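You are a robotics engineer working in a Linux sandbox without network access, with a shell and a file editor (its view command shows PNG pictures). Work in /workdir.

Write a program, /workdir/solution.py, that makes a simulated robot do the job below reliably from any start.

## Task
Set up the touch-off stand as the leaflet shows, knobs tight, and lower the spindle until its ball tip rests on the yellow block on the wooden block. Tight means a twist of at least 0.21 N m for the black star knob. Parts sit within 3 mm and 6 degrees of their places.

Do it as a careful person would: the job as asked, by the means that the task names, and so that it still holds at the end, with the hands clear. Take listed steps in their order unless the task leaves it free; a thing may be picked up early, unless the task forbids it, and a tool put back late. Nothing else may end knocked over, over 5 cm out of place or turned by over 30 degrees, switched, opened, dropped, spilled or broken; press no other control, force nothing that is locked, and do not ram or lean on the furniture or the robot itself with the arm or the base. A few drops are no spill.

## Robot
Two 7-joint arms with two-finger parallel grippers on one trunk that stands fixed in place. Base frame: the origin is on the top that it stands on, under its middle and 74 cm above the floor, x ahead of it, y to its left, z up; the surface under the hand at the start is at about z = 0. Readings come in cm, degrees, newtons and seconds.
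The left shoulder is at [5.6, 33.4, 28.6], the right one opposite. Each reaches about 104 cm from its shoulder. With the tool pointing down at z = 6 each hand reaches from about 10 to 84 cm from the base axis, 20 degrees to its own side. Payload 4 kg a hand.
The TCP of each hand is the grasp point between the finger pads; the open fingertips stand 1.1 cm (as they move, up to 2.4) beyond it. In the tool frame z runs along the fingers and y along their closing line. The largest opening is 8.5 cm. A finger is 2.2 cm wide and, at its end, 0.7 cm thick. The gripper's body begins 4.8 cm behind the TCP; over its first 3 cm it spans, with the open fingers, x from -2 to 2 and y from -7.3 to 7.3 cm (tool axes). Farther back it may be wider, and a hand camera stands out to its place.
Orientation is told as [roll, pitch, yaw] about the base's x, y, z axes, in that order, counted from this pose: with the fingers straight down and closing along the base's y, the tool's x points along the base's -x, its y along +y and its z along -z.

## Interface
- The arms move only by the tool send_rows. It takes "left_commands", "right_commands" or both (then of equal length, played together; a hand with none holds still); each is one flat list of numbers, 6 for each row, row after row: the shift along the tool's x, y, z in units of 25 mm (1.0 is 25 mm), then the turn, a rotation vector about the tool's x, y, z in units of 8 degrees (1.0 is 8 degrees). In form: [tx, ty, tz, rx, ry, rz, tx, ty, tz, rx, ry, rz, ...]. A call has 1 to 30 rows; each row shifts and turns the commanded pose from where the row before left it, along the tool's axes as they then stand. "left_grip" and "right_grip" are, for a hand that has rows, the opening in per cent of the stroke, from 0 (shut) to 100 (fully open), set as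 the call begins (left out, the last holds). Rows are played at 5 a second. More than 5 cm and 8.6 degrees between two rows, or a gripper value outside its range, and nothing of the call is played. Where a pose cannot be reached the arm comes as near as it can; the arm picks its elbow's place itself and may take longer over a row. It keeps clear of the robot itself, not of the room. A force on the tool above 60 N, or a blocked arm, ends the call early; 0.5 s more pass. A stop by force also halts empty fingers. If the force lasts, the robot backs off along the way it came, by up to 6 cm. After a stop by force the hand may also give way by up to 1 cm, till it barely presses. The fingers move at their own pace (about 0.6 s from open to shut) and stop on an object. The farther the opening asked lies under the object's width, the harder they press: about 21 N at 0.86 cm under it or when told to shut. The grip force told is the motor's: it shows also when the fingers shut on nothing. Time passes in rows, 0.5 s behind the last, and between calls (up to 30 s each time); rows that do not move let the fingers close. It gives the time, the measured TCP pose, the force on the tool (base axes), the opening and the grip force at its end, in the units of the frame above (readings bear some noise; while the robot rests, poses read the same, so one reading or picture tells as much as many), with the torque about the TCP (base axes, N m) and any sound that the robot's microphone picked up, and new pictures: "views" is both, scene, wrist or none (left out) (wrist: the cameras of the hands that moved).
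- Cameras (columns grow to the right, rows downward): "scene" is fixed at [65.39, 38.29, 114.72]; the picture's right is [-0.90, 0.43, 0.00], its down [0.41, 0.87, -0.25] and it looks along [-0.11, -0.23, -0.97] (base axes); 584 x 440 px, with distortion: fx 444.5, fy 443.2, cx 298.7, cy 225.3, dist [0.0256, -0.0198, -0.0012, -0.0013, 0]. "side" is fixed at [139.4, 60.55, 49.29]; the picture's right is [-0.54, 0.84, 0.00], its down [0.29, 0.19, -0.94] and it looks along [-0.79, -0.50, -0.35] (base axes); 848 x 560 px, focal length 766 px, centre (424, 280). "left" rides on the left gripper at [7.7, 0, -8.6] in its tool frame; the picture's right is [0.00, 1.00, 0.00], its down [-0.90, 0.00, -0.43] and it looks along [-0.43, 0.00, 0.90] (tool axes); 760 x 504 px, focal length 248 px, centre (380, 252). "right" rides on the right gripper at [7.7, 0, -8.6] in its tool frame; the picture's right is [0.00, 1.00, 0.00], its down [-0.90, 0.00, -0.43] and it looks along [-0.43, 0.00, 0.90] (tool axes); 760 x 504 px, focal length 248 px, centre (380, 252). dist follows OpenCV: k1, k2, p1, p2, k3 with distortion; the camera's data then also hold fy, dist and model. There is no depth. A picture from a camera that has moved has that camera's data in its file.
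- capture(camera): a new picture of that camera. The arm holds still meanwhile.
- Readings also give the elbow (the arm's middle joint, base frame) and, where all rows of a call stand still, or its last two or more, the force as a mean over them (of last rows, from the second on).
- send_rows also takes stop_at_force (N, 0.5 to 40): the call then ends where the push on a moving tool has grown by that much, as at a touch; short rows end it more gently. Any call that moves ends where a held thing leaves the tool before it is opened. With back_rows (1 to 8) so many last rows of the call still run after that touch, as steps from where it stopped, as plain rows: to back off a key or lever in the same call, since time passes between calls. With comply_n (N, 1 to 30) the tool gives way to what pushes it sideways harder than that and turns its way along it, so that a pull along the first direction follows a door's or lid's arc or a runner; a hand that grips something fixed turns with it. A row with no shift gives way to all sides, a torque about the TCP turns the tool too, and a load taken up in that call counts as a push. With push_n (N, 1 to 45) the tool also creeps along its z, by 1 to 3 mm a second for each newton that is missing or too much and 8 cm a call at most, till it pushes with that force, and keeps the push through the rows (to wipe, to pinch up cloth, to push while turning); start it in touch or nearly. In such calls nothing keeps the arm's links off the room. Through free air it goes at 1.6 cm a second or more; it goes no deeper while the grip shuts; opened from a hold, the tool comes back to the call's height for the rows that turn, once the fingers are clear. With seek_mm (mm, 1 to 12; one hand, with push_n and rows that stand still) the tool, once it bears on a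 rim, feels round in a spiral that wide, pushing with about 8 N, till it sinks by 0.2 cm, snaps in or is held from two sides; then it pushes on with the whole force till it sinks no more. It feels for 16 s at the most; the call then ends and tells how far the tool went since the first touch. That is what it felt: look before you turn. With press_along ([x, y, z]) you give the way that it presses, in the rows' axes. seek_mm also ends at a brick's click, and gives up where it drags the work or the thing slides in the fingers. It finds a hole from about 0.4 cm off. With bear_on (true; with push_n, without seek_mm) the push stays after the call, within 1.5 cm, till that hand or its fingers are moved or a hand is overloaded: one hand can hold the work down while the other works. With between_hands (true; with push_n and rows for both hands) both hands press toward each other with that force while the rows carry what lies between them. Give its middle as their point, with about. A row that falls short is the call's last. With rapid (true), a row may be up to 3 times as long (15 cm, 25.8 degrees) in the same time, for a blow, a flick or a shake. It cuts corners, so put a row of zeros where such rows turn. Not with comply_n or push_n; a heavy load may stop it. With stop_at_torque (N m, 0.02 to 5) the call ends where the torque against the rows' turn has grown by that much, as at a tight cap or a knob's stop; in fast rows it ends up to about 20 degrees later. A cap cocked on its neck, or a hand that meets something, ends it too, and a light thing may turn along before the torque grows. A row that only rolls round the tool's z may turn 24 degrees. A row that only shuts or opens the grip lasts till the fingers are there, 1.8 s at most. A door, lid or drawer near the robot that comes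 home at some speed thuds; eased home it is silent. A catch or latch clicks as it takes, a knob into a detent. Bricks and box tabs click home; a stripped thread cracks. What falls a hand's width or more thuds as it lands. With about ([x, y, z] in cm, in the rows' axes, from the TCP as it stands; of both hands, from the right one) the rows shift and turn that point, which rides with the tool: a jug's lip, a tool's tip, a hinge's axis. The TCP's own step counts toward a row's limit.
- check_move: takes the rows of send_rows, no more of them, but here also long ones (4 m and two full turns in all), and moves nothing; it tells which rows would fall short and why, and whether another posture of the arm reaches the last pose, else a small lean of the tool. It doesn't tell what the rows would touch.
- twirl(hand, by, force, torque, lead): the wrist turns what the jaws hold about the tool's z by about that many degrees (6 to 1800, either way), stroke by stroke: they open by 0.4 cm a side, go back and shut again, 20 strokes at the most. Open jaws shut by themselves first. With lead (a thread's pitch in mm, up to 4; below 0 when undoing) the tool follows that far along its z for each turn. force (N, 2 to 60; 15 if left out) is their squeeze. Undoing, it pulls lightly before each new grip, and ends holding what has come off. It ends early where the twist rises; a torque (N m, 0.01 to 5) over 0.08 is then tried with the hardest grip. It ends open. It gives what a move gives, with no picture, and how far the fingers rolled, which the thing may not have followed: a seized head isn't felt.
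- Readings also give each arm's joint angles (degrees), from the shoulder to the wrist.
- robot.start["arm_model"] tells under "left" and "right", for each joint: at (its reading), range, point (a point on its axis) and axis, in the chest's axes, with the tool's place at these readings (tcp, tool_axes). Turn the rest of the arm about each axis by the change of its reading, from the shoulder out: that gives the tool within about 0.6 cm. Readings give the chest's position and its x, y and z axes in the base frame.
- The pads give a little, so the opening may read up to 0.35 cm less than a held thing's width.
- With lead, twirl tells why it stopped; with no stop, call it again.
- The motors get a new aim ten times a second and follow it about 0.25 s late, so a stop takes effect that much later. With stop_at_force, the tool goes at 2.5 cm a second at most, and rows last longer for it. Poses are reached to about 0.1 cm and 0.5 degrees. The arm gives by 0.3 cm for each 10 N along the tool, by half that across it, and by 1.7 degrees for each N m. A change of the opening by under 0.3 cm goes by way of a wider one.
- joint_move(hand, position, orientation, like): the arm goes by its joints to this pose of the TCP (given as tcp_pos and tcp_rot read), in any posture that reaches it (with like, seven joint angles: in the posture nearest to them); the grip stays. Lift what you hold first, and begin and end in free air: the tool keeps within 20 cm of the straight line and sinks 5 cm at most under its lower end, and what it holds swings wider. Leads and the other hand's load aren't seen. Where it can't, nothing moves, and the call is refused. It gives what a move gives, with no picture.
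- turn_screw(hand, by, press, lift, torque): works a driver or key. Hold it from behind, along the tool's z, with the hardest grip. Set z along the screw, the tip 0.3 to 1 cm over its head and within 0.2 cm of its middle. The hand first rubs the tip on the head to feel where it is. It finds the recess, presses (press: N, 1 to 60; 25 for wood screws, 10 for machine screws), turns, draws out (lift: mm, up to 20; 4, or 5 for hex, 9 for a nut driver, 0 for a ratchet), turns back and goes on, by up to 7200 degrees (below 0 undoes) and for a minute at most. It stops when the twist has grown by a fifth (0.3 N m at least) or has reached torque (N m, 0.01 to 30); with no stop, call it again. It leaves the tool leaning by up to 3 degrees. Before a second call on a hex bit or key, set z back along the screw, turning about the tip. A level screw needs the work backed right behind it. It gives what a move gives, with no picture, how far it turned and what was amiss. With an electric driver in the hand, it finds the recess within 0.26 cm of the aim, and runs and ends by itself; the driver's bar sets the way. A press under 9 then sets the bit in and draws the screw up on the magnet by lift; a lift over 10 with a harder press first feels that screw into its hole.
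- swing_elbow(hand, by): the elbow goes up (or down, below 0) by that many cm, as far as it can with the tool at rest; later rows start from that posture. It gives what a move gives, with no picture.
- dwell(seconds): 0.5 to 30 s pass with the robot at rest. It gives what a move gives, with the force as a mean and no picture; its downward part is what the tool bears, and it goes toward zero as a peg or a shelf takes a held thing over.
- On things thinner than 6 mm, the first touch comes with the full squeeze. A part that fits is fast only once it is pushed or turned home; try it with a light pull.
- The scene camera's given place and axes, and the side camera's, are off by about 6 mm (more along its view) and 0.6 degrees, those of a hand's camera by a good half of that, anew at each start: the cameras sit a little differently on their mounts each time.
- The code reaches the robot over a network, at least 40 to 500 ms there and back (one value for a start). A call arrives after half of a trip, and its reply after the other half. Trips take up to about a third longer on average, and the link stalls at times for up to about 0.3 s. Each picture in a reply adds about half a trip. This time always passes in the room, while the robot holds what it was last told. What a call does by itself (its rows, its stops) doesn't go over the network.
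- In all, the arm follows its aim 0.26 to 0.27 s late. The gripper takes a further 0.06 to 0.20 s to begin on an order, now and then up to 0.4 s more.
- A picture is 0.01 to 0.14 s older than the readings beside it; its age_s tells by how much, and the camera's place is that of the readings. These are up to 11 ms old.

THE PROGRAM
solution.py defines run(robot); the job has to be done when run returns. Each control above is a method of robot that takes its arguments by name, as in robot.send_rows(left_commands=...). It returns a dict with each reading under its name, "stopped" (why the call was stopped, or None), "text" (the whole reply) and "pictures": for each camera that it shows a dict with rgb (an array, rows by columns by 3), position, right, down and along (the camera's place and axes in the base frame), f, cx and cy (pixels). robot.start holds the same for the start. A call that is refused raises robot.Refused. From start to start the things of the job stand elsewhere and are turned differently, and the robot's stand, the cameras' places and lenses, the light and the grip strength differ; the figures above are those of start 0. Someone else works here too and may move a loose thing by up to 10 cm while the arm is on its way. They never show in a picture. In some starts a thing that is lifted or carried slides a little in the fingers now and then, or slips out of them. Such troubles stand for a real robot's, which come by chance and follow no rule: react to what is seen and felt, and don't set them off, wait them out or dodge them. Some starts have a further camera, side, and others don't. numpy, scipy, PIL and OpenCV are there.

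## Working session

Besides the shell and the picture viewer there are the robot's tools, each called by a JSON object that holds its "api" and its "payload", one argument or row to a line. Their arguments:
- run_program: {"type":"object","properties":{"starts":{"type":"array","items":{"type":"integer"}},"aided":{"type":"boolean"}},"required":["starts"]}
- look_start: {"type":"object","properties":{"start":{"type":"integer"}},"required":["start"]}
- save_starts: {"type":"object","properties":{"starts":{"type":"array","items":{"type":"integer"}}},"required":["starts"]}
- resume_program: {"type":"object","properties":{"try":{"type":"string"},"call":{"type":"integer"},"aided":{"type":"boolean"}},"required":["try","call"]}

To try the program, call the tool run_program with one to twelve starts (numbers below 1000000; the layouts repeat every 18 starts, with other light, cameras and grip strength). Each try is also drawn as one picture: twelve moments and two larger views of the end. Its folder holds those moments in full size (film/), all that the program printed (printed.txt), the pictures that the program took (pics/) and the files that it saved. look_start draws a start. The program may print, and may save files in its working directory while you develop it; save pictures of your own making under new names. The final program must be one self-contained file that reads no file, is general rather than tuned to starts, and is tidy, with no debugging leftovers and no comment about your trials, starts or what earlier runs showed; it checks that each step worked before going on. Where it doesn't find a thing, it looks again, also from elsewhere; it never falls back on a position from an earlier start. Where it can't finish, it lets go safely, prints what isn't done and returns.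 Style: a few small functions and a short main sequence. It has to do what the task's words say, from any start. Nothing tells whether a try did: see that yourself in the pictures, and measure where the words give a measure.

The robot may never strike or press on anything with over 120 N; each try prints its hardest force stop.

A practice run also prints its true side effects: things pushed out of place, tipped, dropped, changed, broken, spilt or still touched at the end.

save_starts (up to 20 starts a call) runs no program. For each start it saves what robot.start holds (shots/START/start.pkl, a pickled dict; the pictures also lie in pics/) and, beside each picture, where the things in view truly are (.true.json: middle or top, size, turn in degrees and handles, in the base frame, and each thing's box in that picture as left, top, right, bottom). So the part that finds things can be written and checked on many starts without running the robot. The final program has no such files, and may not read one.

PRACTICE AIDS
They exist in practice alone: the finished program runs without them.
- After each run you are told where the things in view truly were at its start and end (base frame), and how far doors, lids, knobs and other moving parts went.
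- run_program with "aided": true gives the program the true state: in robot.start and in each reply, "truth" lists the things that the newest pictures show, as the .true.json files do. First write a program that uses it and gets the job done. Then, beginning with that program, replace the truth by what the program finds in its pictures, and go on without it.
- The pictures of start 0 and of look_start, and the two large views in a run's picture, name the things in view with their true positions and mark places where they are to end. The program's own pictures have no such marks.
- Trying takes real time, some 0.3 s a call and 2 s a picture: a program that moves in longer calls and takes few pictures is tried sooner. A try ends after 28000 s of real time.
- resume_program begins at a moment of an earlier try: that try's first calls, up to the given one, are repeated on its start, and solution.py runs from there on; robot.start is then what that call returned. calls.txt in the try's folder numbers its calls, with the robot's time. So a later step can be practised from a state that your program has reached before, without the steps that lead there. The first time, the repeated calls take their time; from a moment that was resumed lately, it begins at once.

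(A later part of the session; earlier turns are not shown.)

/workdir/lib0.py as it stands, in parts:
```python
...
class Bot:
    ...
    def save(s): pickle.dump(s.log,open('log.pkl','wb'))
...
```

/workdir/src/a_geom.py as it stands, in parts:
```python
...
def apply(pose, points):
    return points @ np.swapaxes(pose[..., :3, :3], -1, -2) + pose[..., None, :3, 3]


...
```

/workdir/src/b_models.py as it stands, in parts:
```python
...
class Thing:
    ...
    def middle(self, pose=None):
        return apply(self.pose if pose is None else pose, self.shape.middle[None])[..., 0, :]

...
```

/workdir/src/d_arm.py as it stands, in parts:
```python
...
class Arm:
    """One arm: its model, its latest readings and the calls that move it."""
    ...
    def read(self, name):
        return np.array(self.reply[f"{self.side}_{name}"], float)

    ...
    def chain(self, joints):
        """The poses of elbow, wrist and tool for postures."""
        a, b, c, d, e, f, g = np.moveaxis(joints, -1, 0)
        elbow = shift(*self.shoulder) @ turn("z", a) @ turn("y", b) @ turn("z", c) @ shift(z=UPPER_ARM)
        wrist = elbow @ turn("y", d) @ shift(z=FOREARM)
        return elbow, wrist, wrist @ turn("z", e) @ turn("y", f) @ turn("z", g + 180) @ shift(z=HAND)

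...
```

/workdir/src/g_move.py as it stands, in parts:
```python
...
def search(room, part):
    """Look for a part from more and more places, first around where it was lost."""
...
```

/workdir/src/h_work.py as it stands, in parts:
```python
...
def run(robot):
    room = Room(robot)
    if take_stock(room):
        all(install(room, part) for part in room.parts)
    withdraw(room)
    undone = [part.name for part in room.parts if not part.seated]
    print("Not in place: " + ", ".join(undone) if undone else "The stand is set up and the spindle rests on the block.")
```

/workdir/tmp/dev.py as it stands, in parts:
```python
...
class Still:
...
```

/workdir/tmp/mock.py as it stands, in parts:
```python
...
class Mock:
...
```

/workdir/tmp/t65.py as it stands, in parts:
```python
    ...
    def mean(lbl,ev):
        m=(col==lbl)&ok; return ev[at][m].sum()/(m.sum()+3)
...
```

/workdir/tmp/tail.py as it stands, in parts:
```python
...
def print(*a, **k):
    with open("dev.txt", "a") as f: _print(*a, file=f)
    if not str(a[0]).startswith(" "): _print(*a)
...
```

View /workdir/tmp/a.png

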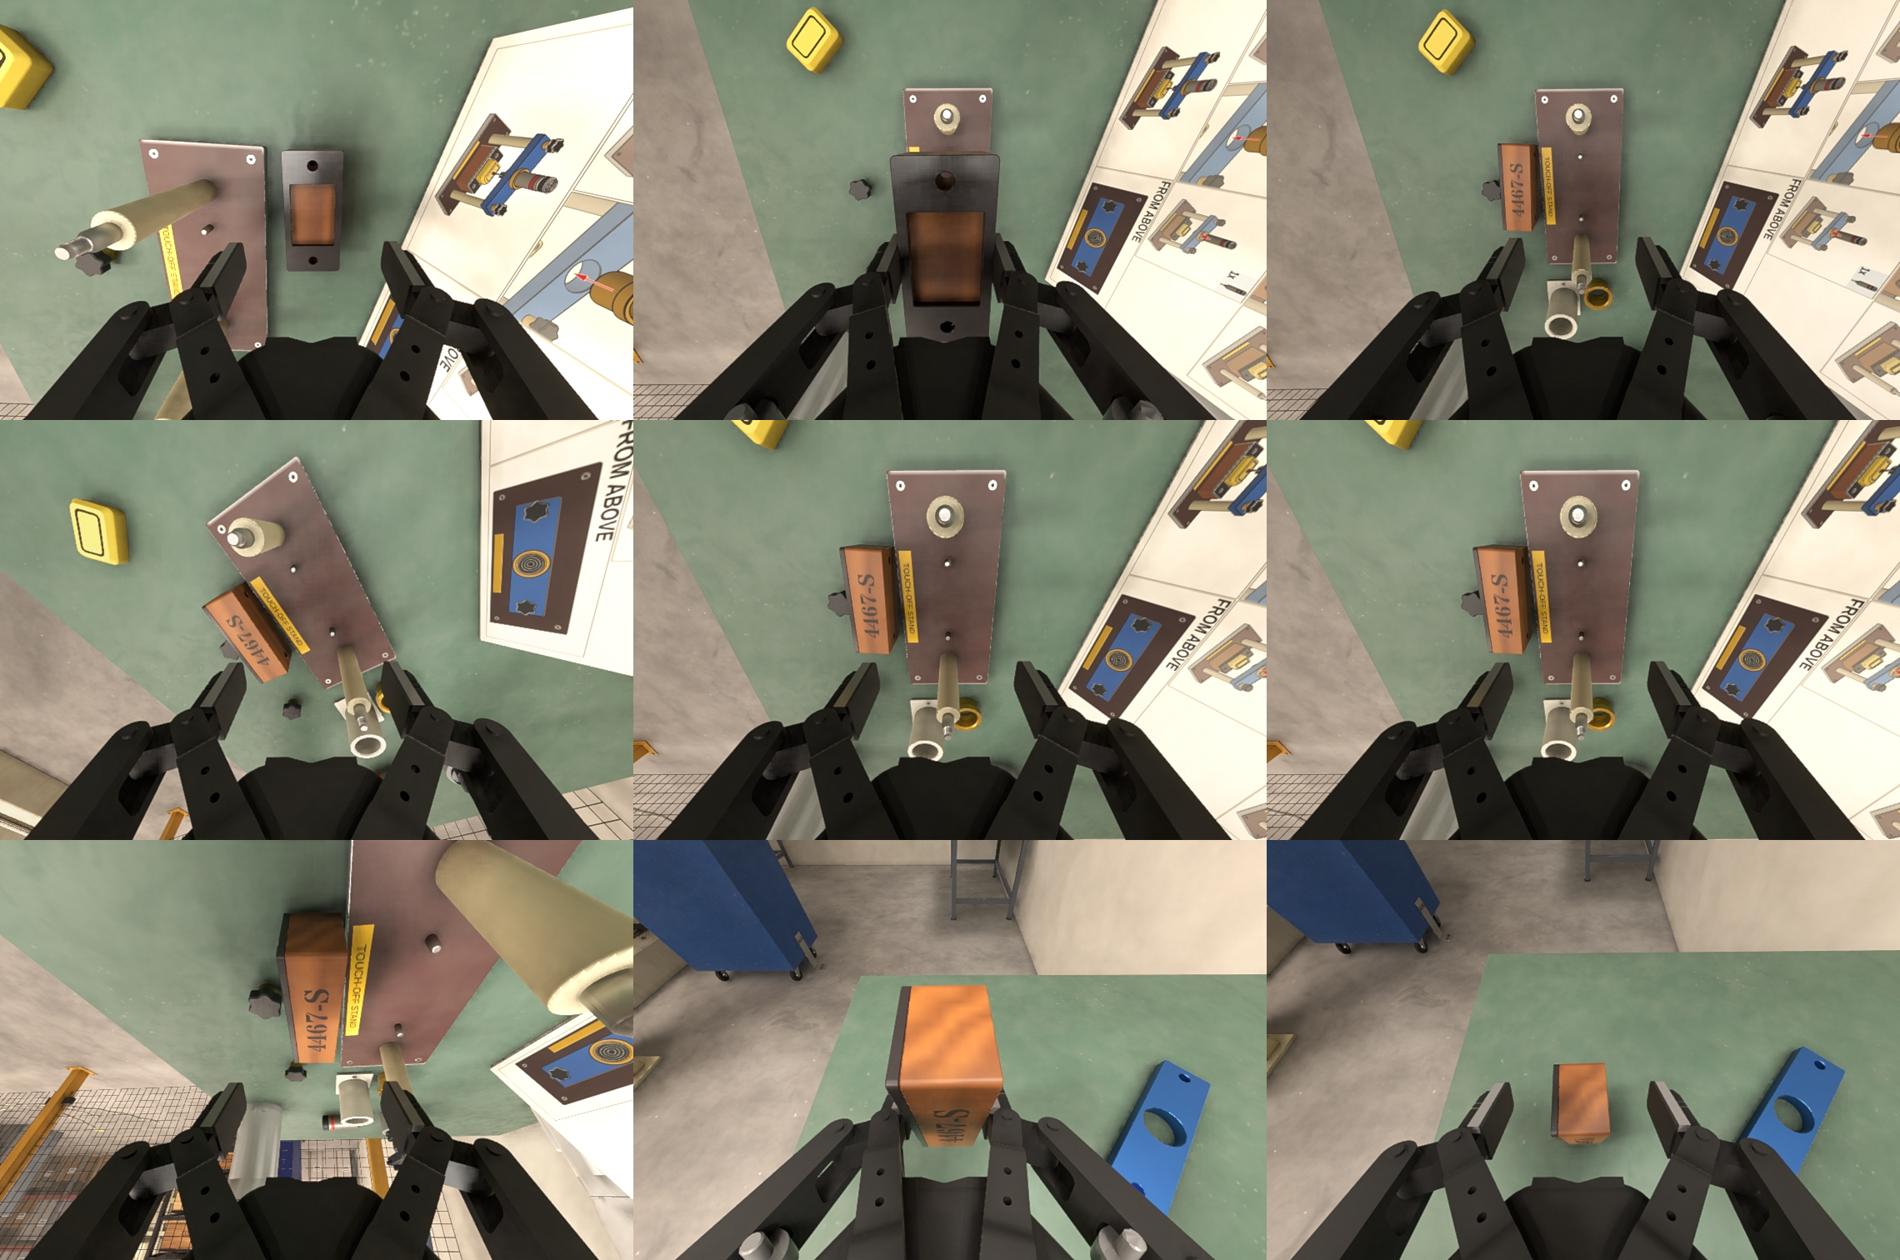

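```bash
cd /workdir && python3 - <<'P'
from PIL import Image
import json,numpy as np
ns=('098','108','119','129','139','144','148','153','157','162','166','171')
im=Image.new('RGB',(760*4,504*3))
for i,n in enumerate(ns):
    im.paste(Image.open(f'runs/025_start197/pics/{n}_left.png'),(760*(i%4),504*(i//4)))
for n in ('075','087')+ns:
    j=json.load(open(f'runs/025_start197/pics/{n}_left.json')); print(n,j['position'],j['right'],j['along'])
im.resize((2000,995)).save('tmp/a.png')
P
sed -n 100,200p runs/025_start197/calls.txt | grep -n "capture\|joint" | awk '{printf "%s %s %s; ", $1,$2,$4}'
```

```text
075 [73.83, 24.07, 25.85] [0.0034, -1.0, 0.0032] [0.5631, -0.0007, -0.8264]
087 [75.61, 24.05, 26.38] [0.0021, -1.0, -0.0025] [0.4536, 0.0032, -0.8911]
098 [75.6, 23.99, 26.45] [-0.0018, -1.0, -0.0011] [0.4515, 0.0002, -0.8923]
108 [75.56, 23.96, 26.3] [0.0043, -1.0, 0.0002] [0.4571, 0.0018, -0.8894]
119 [75.41, 24.08, 26.32] [0.0019, -1.0, 0.0036] [0.4596, -0.0024, -0.8881]
129 [75.42, 24.1, 26.32] [0.0028, -1.0, 0.0047] [0.4622, -0.0029, -0.8867]
139 [75.47, 24.14, 26.47] [0.0036, -1.0, 0.0053] [0.4575, -0.0031, -0.8892]
144 [75.48, 24.05, 26.46] [0.0007, -1.0, -0.0039] [0.4594, 0.0037, -0.8882]
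148 [81.56, 22.59, 27.98] [-0.5008, -0.8655, -0.0001] [0.0462, -0.0266, -0.9986]
153 [81.54, 22.58, 27.99] [-0.5005, -0.8657, -0.0] [0.0457, -0.0264, -0.9986]
157 [81.54, 22.6, 28.01] [-0.5005, -0.8657, -0.0003] [0.0462, -0.0264, -0.9986]
162 [81.56, 22.55, 28.02] [-0.5005, -0.8657, -0.0001] [0.0459, -0.0265, -0.9986]
166 [81.54, 22.55, 28.0] [-0.5005, -0.8657, -0.0001] [0.046, -0.0265, -0.9986]
171 [81.54, 22.58, 27.97] [-0.5005, -0.8657, -0.0002] [0.0462, -0.0264, -0.9986]
3:102 227.3 joint_move; 5:104 228.7 capture; 13:112 245.8 joint_move; 14:113 245.9 capture; 17:116 251.8 joint_move; 18:117 252.0 capture; 21:120 260.9 joint_move; 22:121 261.1 capture; 25:124 268.4 joint_move; 26:125 268.5 capture; 29:128 275.8 joint_move; 30:129 275.9 capture; 33:132 283.2 joint_move; 34:133 283.4 capture; 37:136 290.8 joint_move; 38:137 291.0 capture; 41:140 298.6 joint_move; 42:141 298.7 capture; 46:145 307.6 joint_move; 47:146 307.8 capture; 51:150 316.8 joint_move; 52:151 317.0 capture; 59:158 339.8 joint_move; 60:159 342.2 joint_move; 62:161 343.7 capture; 63:162 347.7 joint_move; 64:163 351.6 joint_move; 66:165 352.6 capture; 74:173 372.7 joint_move; 75:174 376.7 joint_move; 76:175 376.8 capture; 83:182 392.6 joint_move; 84:183 394.1 joint_move; 86:185 395.6 capture; 94:193 412.1 joint_move; 95:194 412.3 capture; 
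```

View /workdir/tmp/a.png

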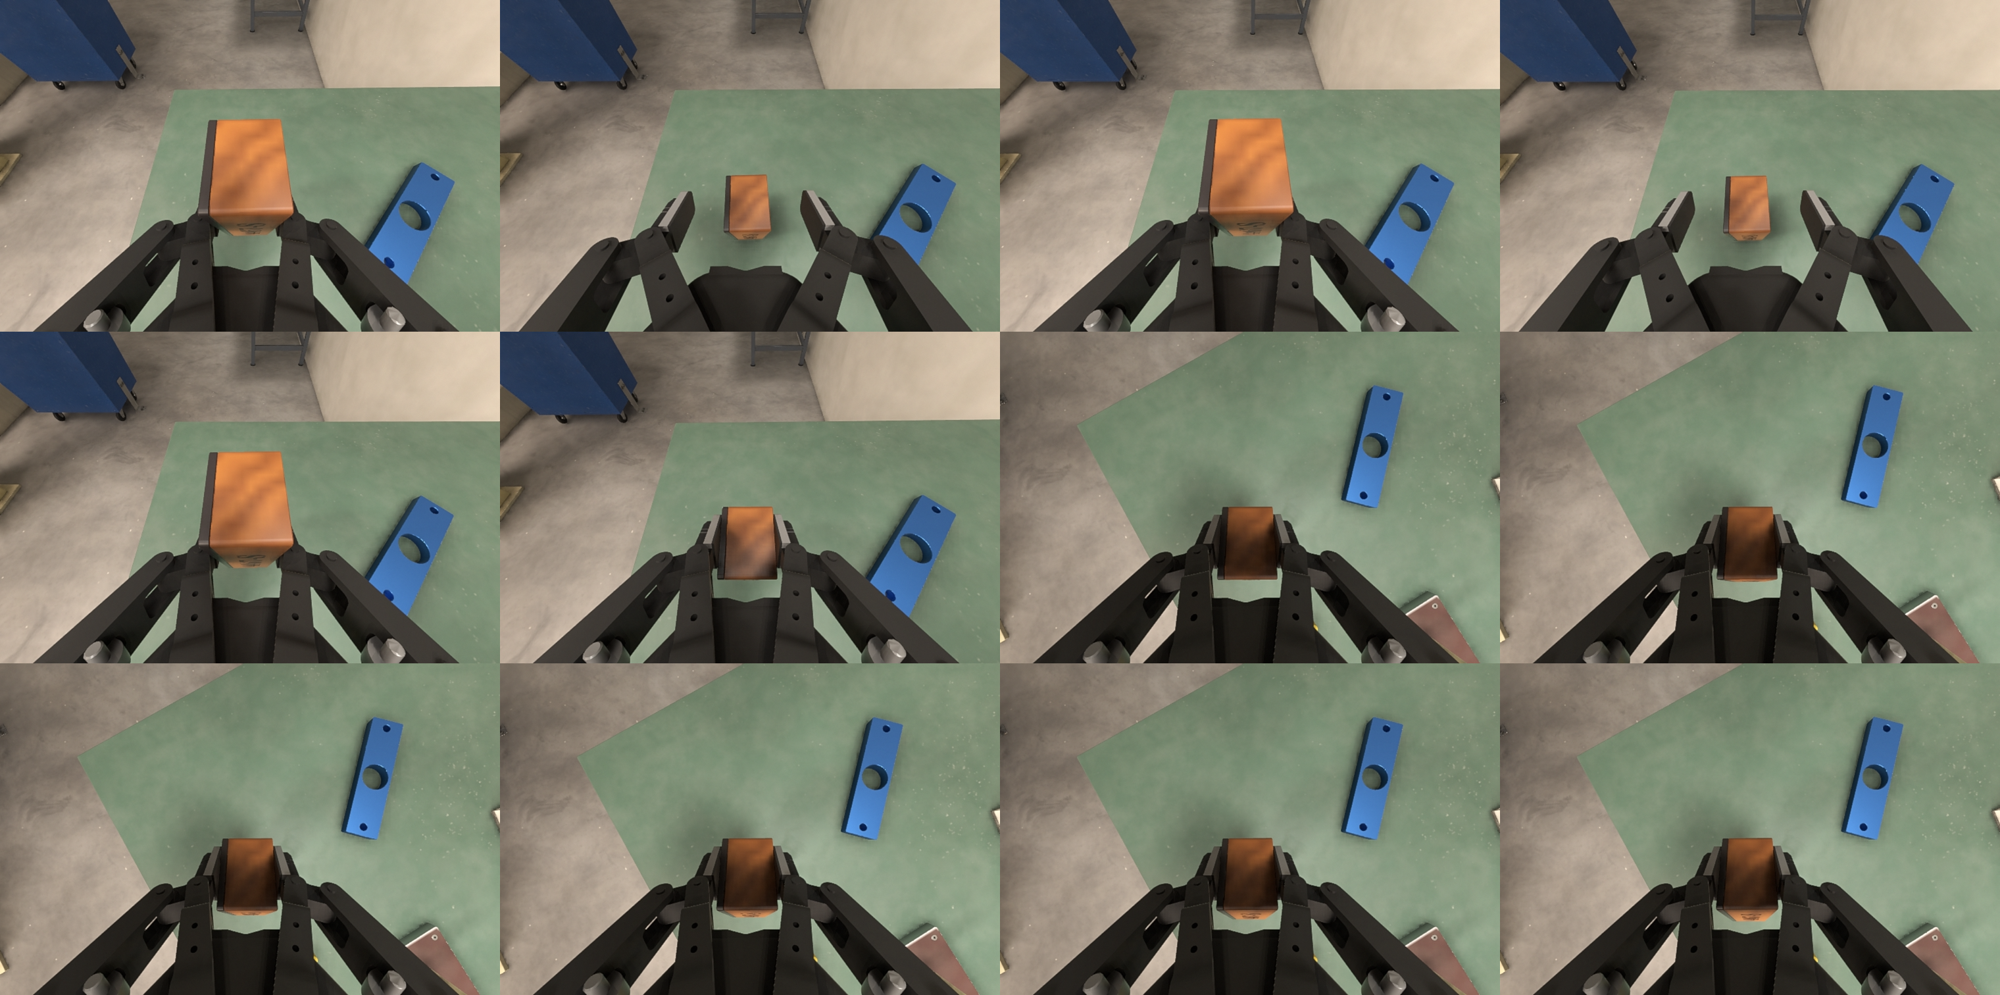

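View /workdir/runs/025_start199/film.png

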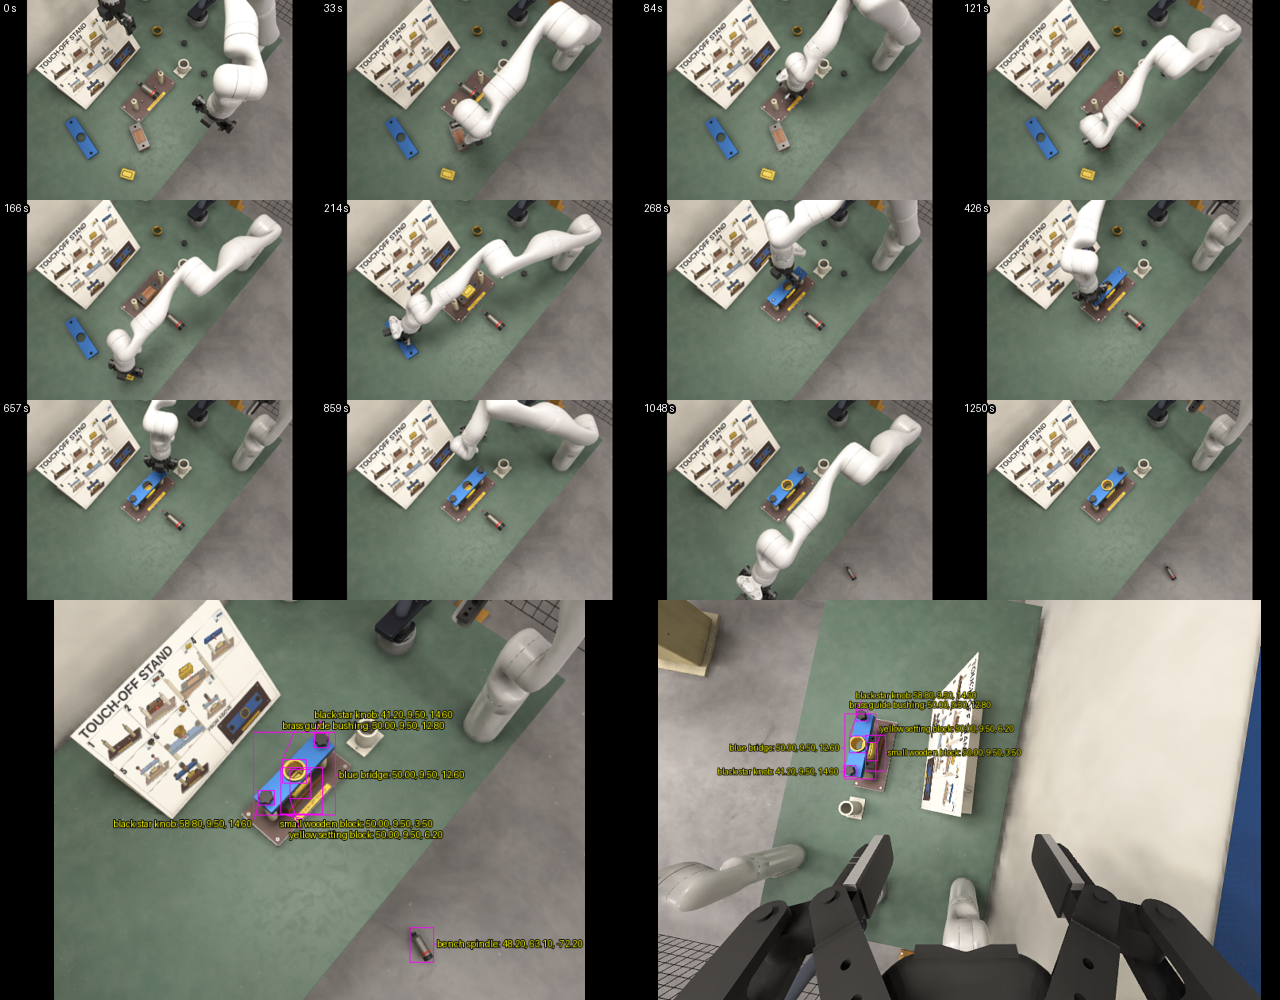

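```bash
cd /workdir && python3 - <<'P'
import glob,json,os
caps=[l.split() for l in open('runs/025_start199/calls.txt')]
pics=sorted(glob.glob('runs/025_start199/pics/*.json'))
pics=[p for p in pics if not os.path.basename(p).startswith('000')]
k=0
for c in caps:
    s=' '.join(c)
    if c[3]=='capture':
        j=json.load(open(pics[k])); s+=' '+os.path.basename(pics[k])+str(j['position']); k+=1
    if 215<int(c[0])<275: print(s)
P
```

```text
216 838.3 s send_rows
217 840.1 s send_rows
218 843.9 s send_rows
219 848.2 s joint_move
220 851.2 s joint_move
221 851.3 s capture 256_left.json[30.64, -6.23, 11.53]
222 854.5 s send_rows
223 856.0 s send_rows
224 857.4 s send_rows
225 859.3 s send_rows
226 860.3 s send_rows
227 864.1 s send_rows
228 869.9 s joint_move
229 872.4 s joint_move
230 873.8 s joint_move
231 874.8 s send_rows
232 874.9 s capture 268_left.json[7.57, -19.71, 12.4]
233 876.5 s send_rows
234 877.5 s send_rows
235 881.0 s send_rows
236 882.4 s send_rows
237 883.8 s send_rows
238 885.3 s send_rows
239 889.1 s send_rows
240 892.7 s joint_move
241 897.5 s joint_move
242 901.9 s joint_move
243 902.0 s capture 279_left.json[49.74, 9.4, 34.79]
244 904.5 s send_rows
245 905.9 s send_rows
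246 907.3 s send_rows
247 910.3 s send_rows
248 911.3 s send_rows
249 914.9 s send_rows
250 915.0 s capture 287_left.json[49.3, 9.05, 34.82]
251 920.9 s joint_move
252 921.9 s send_rows
253 922.0 s capture 290_left.json[51.75, 30.54, 22.44]
254 923.7 s send_rows
255 924.7 s send_rows
256 928.0 s send_rows
257 929.4 s send_rows
258 931.0 s send_rows
259 932.5 s send_rows
260 936.4 s send_rows
261 940.9 s joint_move
262 943.3 s joint_move
263 943.4 s capture 300_left.json[43.61, -1.4, 29.28]
264 943.5 s capture 301_right.json[32.82, -35.14, 72.85]
265 943.7 s capture 302_scene.json[75.61, 39.77, 110.81]
266 943.9 s capture 303_side.json[165.36, 67.83, 61.3]
267 947.5 s joint_move
268 948.9 s send_rows
269 949.0 s capture 306_left.json[40.16, 16.24, 32.67]
270 952.2 s joint_move
271 953.1 s send_rows
272 953.1 s capture 309_left.json[46.28, 26.16, 32.67]
273 956.4 s joint_move
274 959.8 s joint_move
```

```bash
cd /workdir && python3 - <<'P'
from PIL import Image
import glob,os
fs=['runs/025_start199/pics/'+n+'.png' for n in ('300_left','302_scene','303_side')]
p=sorted(glob.glob('runs/024_start190/pics/*.png'))
import pickle
L=pickle.load(open('runs/024_start190/log.pkl','rb'))
caps=[i for i,l in enumerate(L) if l[0]=='capture']
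p=[f for f in p if not os.path.basename(f).startswith('000')]
after=[(i,f) for i,f in zip(caps,p) if 219<i<225]; print(after)
fs+=[f for i,f in after][1:4]
im=Image.new('RGB',(800*3,540*2))
for i,f in enumerate(fs): im.paste(Image.open(f),(800*(i%3),540*(i//3)))
im.resize((2000,900)).save('tmp/a.png')
for i in range(216,221): print(i,L[i][0],L[i][1].get('position'),L[i][2].get('text','')[:900] if i in(219,) else L[i][2].get('clock'))
P
```

```text
[(220, 'runs/024_start190/pics/258_left.png'), (221, 'runs/024_start190/pics/259_right.png'), (222, 'runs/024_start190/pics/260_scene.png'), (223, 'runs/024_start190/pics/261_side.png')]
216 send_rows None 831.1
217 send_rows None 835.0
218 joint_move [38.695251773162454, 36.15050646353819, 29.770206155721887] 839.5
219 joint_move [49.092549105070454, 8.974577834052766, 27.725639052070754] clock: 844.1
left_tcp_pos: [34.34, 26.92, 64.7]
left_tcp_rot: [-4.6, 26.6, 157.8]
left_contact_force: [-0.1, 0.0, -0.5]
left_moment: [-0.01, -0.01, -0.01]
left_grip_width: 4.91
left_gripper_force: 0.0
left_joint angles: [9.8, -9.9, -1.1, 54.8, -0.7, 108.2, 9.9]
left_elbow: [-0.75, 34.92, 70.05]
right_tcp_pos: [48.97, 10.38, 27.43]
right_tcp_rot: [1.4, 74.0, -147.1]
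right_contact_force: [0.0, 0.4, 0.0]
right_moment: [-0.03, -0.02, 0.02]
right_grip_width: 0.0
right_gripper_force: 25.6
right_joint angles: [57.6, 29.9, 0.1, 127.8, -31.4, -54.3, 12.2]
right_elbow: [17.74, -15.63, 64.62]
chest position: [0.0, 0.01, 28.56]
chest axes: [[1.0, 0.0, 0.0], [0.0, 1.0, 0.0], [0.0, 0.0, 1.0]]
heard: thud, thud, thud, thud
stopped (right hand): the held thing left the tool; the commanded pose is now the measured one
220 capture None None
```

View /workdir/tmp/a.png

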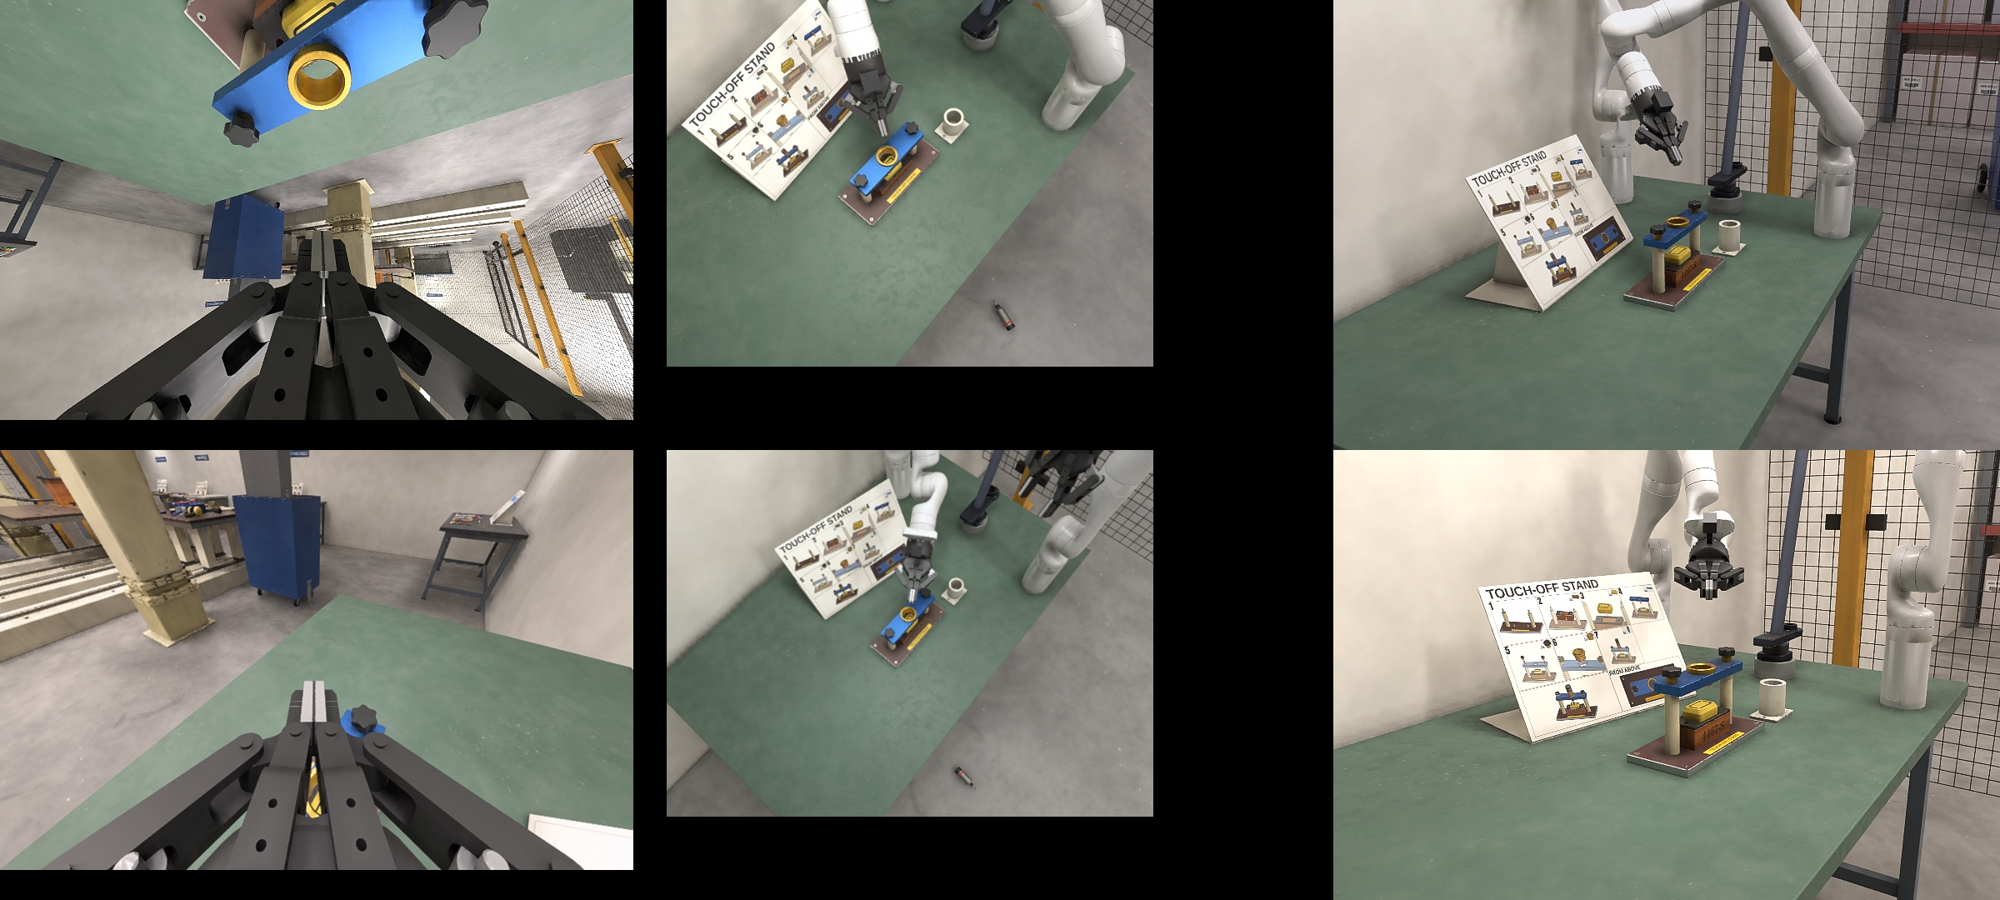

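```bash
cd /workdir && cat tmp/dev.py | head -60; cat > tmp/t90.py <<'P'
exec(open('/workdir/tmp/dev.py').read())
import pickle,glob,re
rows=[]
for d in sorted(glob.glob('runs/02[1-4]_start*')):
    L=pickle.load(open(d+'/log.pkl','rb')); txt=open(d+'/dev.txt').read()
    s=int(d.split('start')[1])%18
    tb=np.array(eval(re.search(r'stock (\[\[.*?\]\])',txt)[1]))
    picks=[(int(m[1]),m[2],m[3]) for m in re.finditer(r'\[(\d+) t\S+\] picked (.*?) (left|right)',txt)]
    R=Still(s); A={h:Arm(R,h) for h in ('left','right')}
    for n,name,h in picks:
        a=A[h]; q=np.array(L[n][2][h+'_joint angles'])*a.signs; path=[];T=0;hops=0
        for i in range(n+1,len(L)):
            c,k,r=L[i]
            if c=='capture' or c=='send_rows': break
            if isinstance(r,str) or k['hand']!=h: continue
            g=np.array(k['like'])*a.signs; dt=abs(g-q).max()/20; T+=dt+.9; hops+=1
            path.append(a.chain(np.linspace(q,g,int(dt*10)+9))[2][:,:3,3]); q=g
        if not path: continue
        P=np.vstack(path)
        kind='A' if s in (0,1,2,7,10,12,17) else 'B' if s in (3,4,5,6,8,16) else 'C'
        e={'A':np.minimum(42.5-P[:,1],P[:,0]+12),'B':np.minimum(P[:,1]+42.5,P[:,0]+12),'C':np.minimum(70-abs(P[:,1]),P[:,0]+7)}[kind]
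        rows.append((name,d[5:],kind,hops,T,e[0],e[-1],e.min(),P[0,2],P[-1,2],P[:,2].max(),P[:,2].mean()))
for nm in ('wooden','yellow','bridge','knob','bushing','spindle'):
    r=np.array([x[3:] for x in rows if nm in x[0]]); print(nm,len(r),'hops,T,e0,e1,emin,z0,z1,zmax,zmean',r.mean(0).round(1),'zmax q90',np.quantile(r[:,7],.9).round(1),'out',(np.minimum(r[:,2],r[:,3])-r[:,4]>5).mean().round(2))
for x in rows:
    if 'spindle' in x[0] or (min(x[5],x[6])-x[7]>8): print(x[:3],np.round(x[3:],0))
P
OMP_NUM_THREADS=1 python3 tmp/t90.py
```

```text
import pickle,json,glob,sys,time
for f in sorted(glob.glob('/workdir/src/[a-z]_*.py')): exec(compile(open(f).read(),f,'exec'))
np.set_printoptions(precision=2,suppress=True,linewidth=170)
SHAPES={'wood':WOOD,'yellow':YELLOW,'bridge':BRIDGE,'bushing':BUSHING,'knob':KNOB,'spindle':SPINDLE,'leaflet':LEAFLET}
def key(t):
    for k in SHAPES:
        if k in t['name']: return k
def true_pose(t):
    k=key(t); sh=SHAPES[k]
    if k=='leaflet': return shift(*t['centre'][:2])@turn('z',t['yaw'])@shift(y=-2.18,z=13.47)@turn('x',60)
    if k=='spindle': return shift(*t['centre'])@turn('z',t['yaw']-90)@turn('y',t['tilt'])@shift(z=-6.4)
    return shift(*t['centre'])@turn('z',t['yaw'])@turn('x',t['tilt'])@shift(z=-t['size'][2]/2)
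def truth(i):
    d={}
    for f in glob.glob(f'/workdir/shots/{i}/pics/*.true.json'):
        for t in json.load(open(f))['things']: d[(t['name'],tuple(t['centre']))]=t
    return [d[k] for k in sorted(d)]
def start(i): return pickle.load(open(f'/workdir/shots/{i}/start.pkl','rb'))
STARTS=list(range(36))+[44,62]
def draw(im,v,sh,T,col=(0,255,0),k=1):
    E=sh.edges((inv(T)@v.pose)[:3,3])
    for p in v.project(apply(T,E[:,:3])): cv2.circle(im,tuple(((p+.5)*k).astype(int)),0 if k<3 else 1,col,-1)

STANDS={0:(50,9.6,180),17:(40,9.5,180),3:(60,-9.53,0),5:(50,-9.55,0),9:(25.4,5,-90),11:(25.4,-14.6,-90),13:(25.4,10,-90),14:(25.5,-4.8,-90)}
for a,bs in {0:(1,2,7,10,12),3:(4,6,8,16),9:(15,)}.items():
    for b in bs: STANDS[b]=STANDS[a]
def stand_pose(i):
    x,y,a=STANDS[i%18]; return shift(x,y)@turn('z',a)
class Still:
    def __init__(s,i): s.start=start(i)

def table_of(i):
    x,y,a=STANDS[i%18]
    return np.array([[-7,y-70,0],[78,y+70,0.]]) if a==-90 else np.array([[-12,-42.5,0],[120,42.5,0.]])
def true_room(robot,i):
    room=Room(robot); room.stand.pose=stand_pose(i); room.table=table_of(i); T=truth(i); k=0
    for p in room.parts+[room.leaflet]:
        tt=[t for t in T if SHAPES[key(t)] is p.shape]; t=tt[k if p.shape is KNOB else 0]; k+=p.shape is KNOB
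        p.pose=true_pose(t)
        if p.shape is SPINDLE and i%18 in (0,1,14): p.pose=p.pose@shift(z=6.4)@turn('x',180)@shift(z=-6.4)
    behind=np.round(room.stand.pose[:3,1])
    room.wall=[(Shape(slab("any",0,200,10,200,1)),turn('z',np.degrees(np.arctan2(behind[1],behind[0])))@shift((room.table@behind).max()+10.5))]
    return room

class Log:
    def __init__(s,name):
        s.dir=sorted(glob.glob(f'/workdir/runs/{name}*'),key=len)[0]; s.L=pickle.load(open(s.dir+'/log.pkl','rb')); s.i=int(s.dir.split('start')[-1])
        s.n=np.cumsum([not isinstance(r,str) for _,_,r in s.L])-1
    def reply(s,k):
        r=dict(s.L[k][2]); r['pictures']={c:{**p,'rgb':cv2.imread(s.file(k,c))[...,::-1]} for c,p in r['pictures'].items()}; return r
    def file(s,k,c):
        if not hasattr(s,'files'):
            ks=[j for j,l in enumerate(s.L) if j and not isinstance(l[2],str) and l[2]['pictures']]
            fs=sorted((f for f in glob.glob(s.dir+'/pics/*.png') if '/000_' not in f),key=lambda f:int(f.split('/')[-1].split('_')[0])); s.files=dict(zip(ks,fs))
        return s.files[k] if k else f'{s.dir}/pics/000_{c}.png'
    def readings(s,k):
        while isinstance(s.L[k][2],str) or 'left_tcp_pos' not in s.L[k][2]: k-=1
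        return s.L[k][2]
    def room(s):
        s.start=s.reply(0); return true_room(s,s.i%18)
wooden 48 hops,T,e0,e1,emin,z0,z1,zmax,zmean [ 1.6  4.2 21.3 32.9 20.6 12.1 22.4 24.3 19.2] zmax q90 29.6 out 0.02
yellow 53 hops,T,e0,e1,emin,z0,z1,zmax,zmean [ 1.4  5.  22.2 32.2 21.1 11.  20.9 22.1 17.7] zmax q90 26.6 out 0.0
bridge 52 hops,T,e0,e1,emin,z0,z1,zmax,zmean [ 1.5  4.8 31.7 32.1 26.7 10.7 21.8 24.1 18.8] zmax q90 30.6 out 0.04
knob 132 hops,T,e0,e1,emin,z0,z1,zmax,zmean [ 1.4  4.  31.8 31.8 26.8 11.2 22.2 24.9 18.2] zmax q90 30.2 out 0.02
bushing 54 hops,T,e0,e1,emin,z0,z1,zmax,zmean [ 1.8  4.7 31.6 32.9 27.8 11.5 22.4 24.2 19.4] zmax q90 29.3 out 0.02
spindle 58 hops,T,e0,e1,emin,z0,z1,zmax,zmean [ 1.9  6.7 28.4 32.2 21.9 11.  25.2 30.3 22.2] zmax q90 40.6 out 0.14
('spindle', '021_start148', 'B') [ 2.  9.  8. 32. -0. 11. 28. 28. 20.]
('spindle', '021_start149', 'B') [ 2.  7. 19. 34. 19. 11. 28. 28. 22.]
('spindle', '021_start150', 'B') [ 2.  6. 44. 33. 33. 11. 28. 33. 24.]
('spindle', '021_start151', 'A') [ 1.  2. 20. 11. 11. 11. 11. 11. 11.]
('spindle', '021_start151', 'A') [ 2.  6. 10. 34. 10. 10. 28. 28. 21.]
('first knob', '021_start152', 'B') [ 2.  7. 40. 28. 19. 11. 11. 19. 14.]
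('spindle', '021_start152', 'B') [ 2.  5. 49. 49. 39. 11. 11. 26. 18.]
('spindle', '021_start152', 'B') [ 2.  8. 42. 34. 34. 11. 28. 46. 33.]
('spindle', '021_start153', 'C') [ 2.  6. 43. 33. 31. 11. 28. 31. 24.]
('spindle', '021_start154', 'A') [ 2.  6. 17. 34. 17. 11. 28. 31. 24.]
('spindle', '021_start155', 'C') [ 2.  7. 19. 34. 18. 11. 28. 28. 21.]
('spindle', '021_start157', 'C') [ 2. 10. 19. 33. 18. 11. 28. 28. 20.]
('spindle', '021_start158', 'C') [ 2.  6. 42. 33. 33. 11. 28. 33. 25.]
('spindle', '021_start159', 'C') [ 2.  6. 30. 32. 30. 11. 28. 36. 26.]
('spindle', '022_start160', 'B') [ 2.  5. 44. 30. 30. 11. 11. 17. 15.]
('spindle', '022_start160', 'B') [ 3. 10. 30. 32. 30. 11. 28. 28. 21.]
('spindle', '022_start161', 'A') [ 2.  7. 12. 34. 12. 11. 29. 31. 24.]
('spindle', '022_start162', 'A') [ 2.  8. 48. 34. 34. 11. 28. 37. 27.]
('spindle', '022_start163', 'A') [ 1.  2. 31. 12. 12. 13. 11. 13. 12.]
('spindle', '022_start163', 'A') [ 2.  6. 13. 34. 13. 11. 28. 28. 21.]
('spindle', '022_start164', 'A') [ 2.  9. 46. 34. 34. 11. 28. 36. 26.]
('spindle', '022_start165', 'B') [ 2. 10. 23. 32. -2. 11. 28. 29. 24.]
('spindle', '022_start166', 'B') [ 2.  9.  8. 32.  2. 11. 28. 42. 31.]
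('spindle', '022_start167', 'B') [ 2.  7. 19. 34.  4. 11. 28. 28. 21.]
('spindle', '022_start168', 'B') [ 2.  6. 44. 33. 33. 11. 28. 42. 29.]
('spindle', '022_start169', 'A') [ 2.  5. 20. 33. 20. 11. 11. 26. 19.]
('spindle', '022_start169', 'A') [ 2.  6. 34. 34. 34. 11. 28. 28. 19.]
('spindle', '022_start170', 'B') [ 2.  4. 49. 28. 28. 11. 11. 29. 20.]
('spindle', '022_start170', 'B') [ 2.  8. 25. 34. 21. 11. 28. 43. 28.]
('spindle', '022_start171', 'C') [ 2.  6. 43. 34. 34. 11. 28. 28. 21.]
('spindle', '023_start172', 'A') [ 2.  6. 17. 34. 17. 11. 28. 41. 28.]
('spindle', '023_start173', 'C') [ 2.  7. 20. 34. 20. 12. 28. 28. 19.]
('spindle', '023_start174', 'A') [ 2.  8. 19. 34. 19. 10. 28. 28. 23.]
('spindle', '023_start175', 'C') [ 2. 10. 19. 33. 16. 11. 28. 28. 22.]
('spindle', '023_start176', 'C') [ 2.  7. 35. 34. 34. 11. 27. 39. 27.]
('spindle', '023_start177', 'C') [ 2.  6. 30. 32. 30. 10. 28. 33. 25.]
('spindle', '023_start178', 'B') [ 2.  4. 44. 30. 30. 11. 11. 36. 24.]
('spindle', '023_start178', 'B') [ 2.  7. 29. 31. 29. 11. 28. 33. 20.]
('spindle', '023_start179', 'A') [ 2.  7. 12. 34. 12. 11. 29. 29. 21.]
('bridge', '023_start180', 'A') [ 2.  7. 45. 33. 17. 11. 22. 31. 23.]
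('spindle', '023_start180', 'A') [ 2.  8. 48. 34. 34. 11. 28. 32. 25.]
('spindle', '023_start181', 'A') [ 1.  2. 31. 12. 12. 13. 11. 13. 12.]
('spindle', '023_start181', 'A') [ 2.  6. 13. 34. 13. 11. 29. 31. 24.]
('spindle', '023_start182', 'A') [ 2.  9. 46. 34. 34. 11. 28. 41. 29.]
('spindle', '023_start183', 'B') [ 2. 10. 23. 32.  8. 11. 28. 33. 23.]
('spindle', '024_start184', 'B') [ 2.  9.  8. 32.  0. 11. 28. 28. 21.]
('spindle', '024_start185', 'B') [ 2.  7. 19. 34. 19. 11. 28. 28. 22.]
('spindle', '024_start186', 'B') [ 2.  6. 44. 33. 33. 11. 28. 42. 29.]
('spindle', '024_start187', 'A') [ 2.  5. 20. 33. 20. 11. 11. 17. 14.]
('spindle', '024_start187', 'A') [ 2.  6. 34. 34. 34. 11. 28. 31. 20.]
('spindle', '024_start188', 'B') [ 2.  4. 49. 27. 25. 11. 11. 31. 21.]
('spindle', '024_start188', 'B') [ 2.  6. 25. 34. 24. 11. 28. 34. 22.]
('bridge', '024_start189', 'C') [ 2.  6. 35. 33. 24. 10. 22. 22. 17.]
('spindle', '024_start189', 'C') [ 2.  6. 43. 33. 33. 11. 28. 28. 19.]
('spindle', '024_start190', 'A') [ 2.  9. 17. 34.  6. 11. 28. 30. 23.]
('spindle', '024_start191', 'C') [ 2.  7. 20. 34. 20. 11. 28. 28. 20.]
('spindle', '024_start192', 'A') [ 1.  4. 22. 36. 22. 11. 29. 29. 19.]
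('spindle', '024_start192', 'A') [ 2.  8. 22. 34. 20. 11. 29. 29. 24.]
('spindle', '024_start193', 'C') [ 2. 10. 19. 33. 17. 11. 28. 28. 19.]
('spindle', '024_start194', 'C') [ 2.  6. 42. 33. 33. 11. 28. 28. 21.]
('spindle', '024_start195', 'C') [ 2.  6. 30. 32. 30. 11. 28. 30. 24.]
```

```bash
cd /workdir && cat > tmp/t91.py <<'P'
# carry risk in the mock
import sys
src=open('/workdir/tmp/mock.py').read().split("if __name__=='__main__':")[0]
exec(src)
_jm=Mock.joint_move; REC=[]
def jm(s,hand,position,orientation,like):
    if hand in s.held:
        p,rel=s.held[hand]; a=s.A[hand]; q=np.array(like)*a.signs; dt=abs(q-s.q[hand]).max()/20+.9
        P=apply(a.chain(np.linspace(s.q[hand],q,20))[2]@rel,p.shape.middle[None])[:,0]
        lo,hi=s.world.table; e=np.minimum(P-lo,hi-P)[:,:2].min(1)
        REC.append((p.name.split()[-1] if 'block' not in p.name else p.name[:4],dt,dt*np.minimum(1,.5*np.exp(-1.2*e/P[:,2])).mean(),e.min(),P[:,2].max(),dt*P[:,2].mean()))
    return _jm(s,hand,position,orientation,like)
Mock.joint_move=jm
import io,contextlib
tot={}
for i in [int(a) for a in sys.argv[1:] if a[0]!='-'] or range(18):
    REC.clear(); m=Mock(i); t0=time.process_time()
    with contextlib.redirect_stdout(io.StringIO()) as out: run(m)
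    o=f'{i:2d} clock {m.clock:4.0f} hops {m.hops} cpu {time.process_time()-t0:3.0f} ok {"is set up" in out.getvalue()} '
    for k in ('knob','bushing','spindle'):
        r=np.array([x[1:] for x in REC if x[0]==k]); o+=f'| {k} n{len(r)} T{r[:,0].sum():4.1f} risk {r[:,1].sum()/r[:,0].sum():.3f} emin {r[:,2].min():3.0f} zmax {r[:,3].max():2.0f} '
    for x in REC: tot.setdefault(x[0],[]).append(x[1:])
    print(o,flush=True)
for k,r in tot.items():
    r=np.array(r); print(k,len(r),'T %.0f risk-int %.1f mean %.3f zmean %.1f'%(r[:,0].sum(),r[:,1].sum(),r[:,1].sum()/r[:,0].sum(),r[:,4].sum()/r[:,0].sum()))
P
export OMP_NUM_THREADS=1 OPENBLAS_NUM_THREADS=1; (python3 tmp/t91.py 0 1 2 3 4 5 6 7 8 > tmp/o1.txt 2>&1 & python3 tmp/t91.py 9 10 11 12 13 14 15 16 17 > tmp/o2.txt 2>&1; wait); cat tmp/o1.txt tmp/o2.txt
```

```text
 0 clock  715 hops 33 cpu  10 ok True | knob n2 T 6.9 risk 0.062 emin  22 zmax 23 | bushing n2 T 3.2 risk 0.057 emin  33 zmax 27 | spindle n2 T 7.8 risk 0.089 emin  33 zmax 36 
 1 clock  734 hops 34 cpu  17 ok True | knob n2 T 6.3 risk 0.044 emin  20 zmax 23 | bushing n1 T 3.3 risk 0.030 emin  32 zmax 21 | spindle n3 T 8.5 risk 0.087 emin  16 zmax 25 
 2 clock  682 hops 31 cpu   9 ok True | knob n2 T 6.3 risk 0.073 emin  18 zmax 23 | bushing n2 T 3.9 risk 0.074 emin  21 zmax 21 | spindle n2 T 8.9 risk 0.105 emin  33 zmax 45 
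 3 clock  715 hops 35 cpu  10 ok True | knob n5 T16.4 risk 0.072 emin  24 zmax 37 | bushing n2 T 3.2 risk 0.074 emin  18 zmax 21 | spindle n2 T10.2 risk 0.298 emin   3 zmax 58 
 4 clock  752 hops 41 cpu  10 ok True | knob n6 T18.3 risk 0.111 emin  22 zmax 54 | bushing n2 T 5.3 risk 0.087 emin  26 zmax 29 | spindle n2 T 9.2 risk 0.320 emin   2 zmax 40 
 5 clock  739 hops 37 cpu  16 ok True | knob n6 T19.7 risk 0.058 emin  24 zmax 31 | bushing n2 T 4.0 risk 0.047 emin  33 zmax 22 | spindle n2 T 6.7 risk 0.104 emin  20 zmax 25 
 6 clock  684 hops 31 cpu   9 ok True | knob n2 T 3.8 risk 0.066 emin  20 zmax 23 | bushing n2 T 4.5 risk 0.102 emin  24 zmax 29 | spindle n2 T 6.2 risk 0.113 emin  33 zmax 45 
 7 clock  720 hops 34 cpu  17 ok True | knob n2 T 7.2 risk 0.065 emin  23 zmax 23 | bushing n2 T 3.8 risk 0.031 emin  31 zmax 21 | spindle n4 T11.2 risk 0.060 emin  22 zmax 26 
 8 clock  800 hops 44 cpu  39 ok True | knob n7 T27.7 risk 0.029 emin  33 zmax 29 | bushing n2 T 5.2 risk 0.075 emin  28 zmax 30 | spindle n4 T 9.3 risk 0.078 emin  29 zmax 33 
wood 15 T 34 risk-int 2.7 mean 0.080 zmean 18.5
yell 14 T 40 risk-int 3.0 mean 0.076 zmean 17.2
bridge 14 T 49 risk-int 2.9 mean 0.059 zmean 16.8
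knob 34 T 113 risk-int 7.0 mean 0.063 zmean 18.2
bushing 17 T 36 risk-int 2.4 mean 0.067 zmean 19.4
spindle 23 T 78 risk-int 11.2 mean 0.143 zmean 24.8
 9 clock  683 hops 33 cpu  10 ok True | knob n3 T 6.7 risk 0.053 emin  32 zmax 23 | bushing n2 T 4.4 risk 0.082 emin  17 zmax 21 | spindle n2 T 6.2 risk 0.094 emin  31 zmax 35 
10 clock  702 hops 31 cpu  10 ok True | knob n2 T 7.1 risk 0.035 emin  22 zmax 23 | bushing n2 T 4.2 risk 0.069 emin  27 zmax 24 | spindle n2 T 5.9 risk 0.124 emin  20 zmax 30 
11 clock  700 hops 29 cpu   8 ok True | knob n2 T 6.8 risk 0.033 emin  32 zmax 23 | bushing n2 T 7.0 risk 0.046 emin  25 zmax 21 | spindle n2 T 7.1 risk 0.127 emin  16 zmax 25 
12 clock  724 hops 36 cpu  11 ok True | knob n2 T 6.1 risk 0.032 emin  33 zmax 23 | bushing n1 T 3.3 risk 0.028 emin  30 zmax 21 | spindle n2 T 9.0 risk 0.148 emin  19 zmax 30 
13 clock  687 hops 35 cpu  11 ok True | knob n3 T 6.8 risk 0.058 emin  22 zmax 23 | bushing n2 T 4.6 risk 0.075 emin  19 zmax 21 | spindle n2 T10.2 risk 0.114 emin  15 zmax 25 
14 clock  709 hops 33 cpu  13 ok True | knob n4 T10.9 risk 0.048 emin  21 zmax 23 | bushing n1 T 4.4 risk 0.027 emin  32 zmax 21 | spindle n2 T 5.7 risk 0.042 emin  32 zmax 25 
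15 clock  686 hops 34 cpu  10 ok True | knob n4 T 9.0 risk 0.057 emin  21 zmax 23 | bushing n2 T 3.2 risk 0.045 emin  32 zmax 21 | spindle n2 T 8.3 risk 0.043 emin  27 zmax 25 
16 clock  759 hops 38 cpu  15 ok True | knob n4 T14.9 risk 0.024 emin  24 zmax 23 | bushing n2 T 3.6 risk 0.084 emin  21 zmax 22 | spindle n4 T11.2 risk 0.097 emin  20 zmax 41 
17 clock  676 hops 32 cpu   9 ok True | knob n2 T 4.6 risk 0.075 emin  20 zmax 23 | bushing n2 T 4.7 risk 0.068 emin  31 zmax 21 | spindle n2 T 7.3 risk 0.108 emin  12 zmax 25 
wood 15 T 43 risk-int 2.6 mean 0.060 zmean 15.9
yell 16 T 59 risk-int 4.1 mean 0.069 zmean 16.6
bridge 15 T 50 risk-int 2.4 mean 0.048 zmean 17.3
knob 26 T 73 risk-int 3.2 mean 0.043 zmean 15.8
bushing 16 T 39 risk-int 2.3 mean 0.058 zmean 17.3
spindle 20 T 71 risk-int 7.2 mean 0.101 zmean 20.5
```

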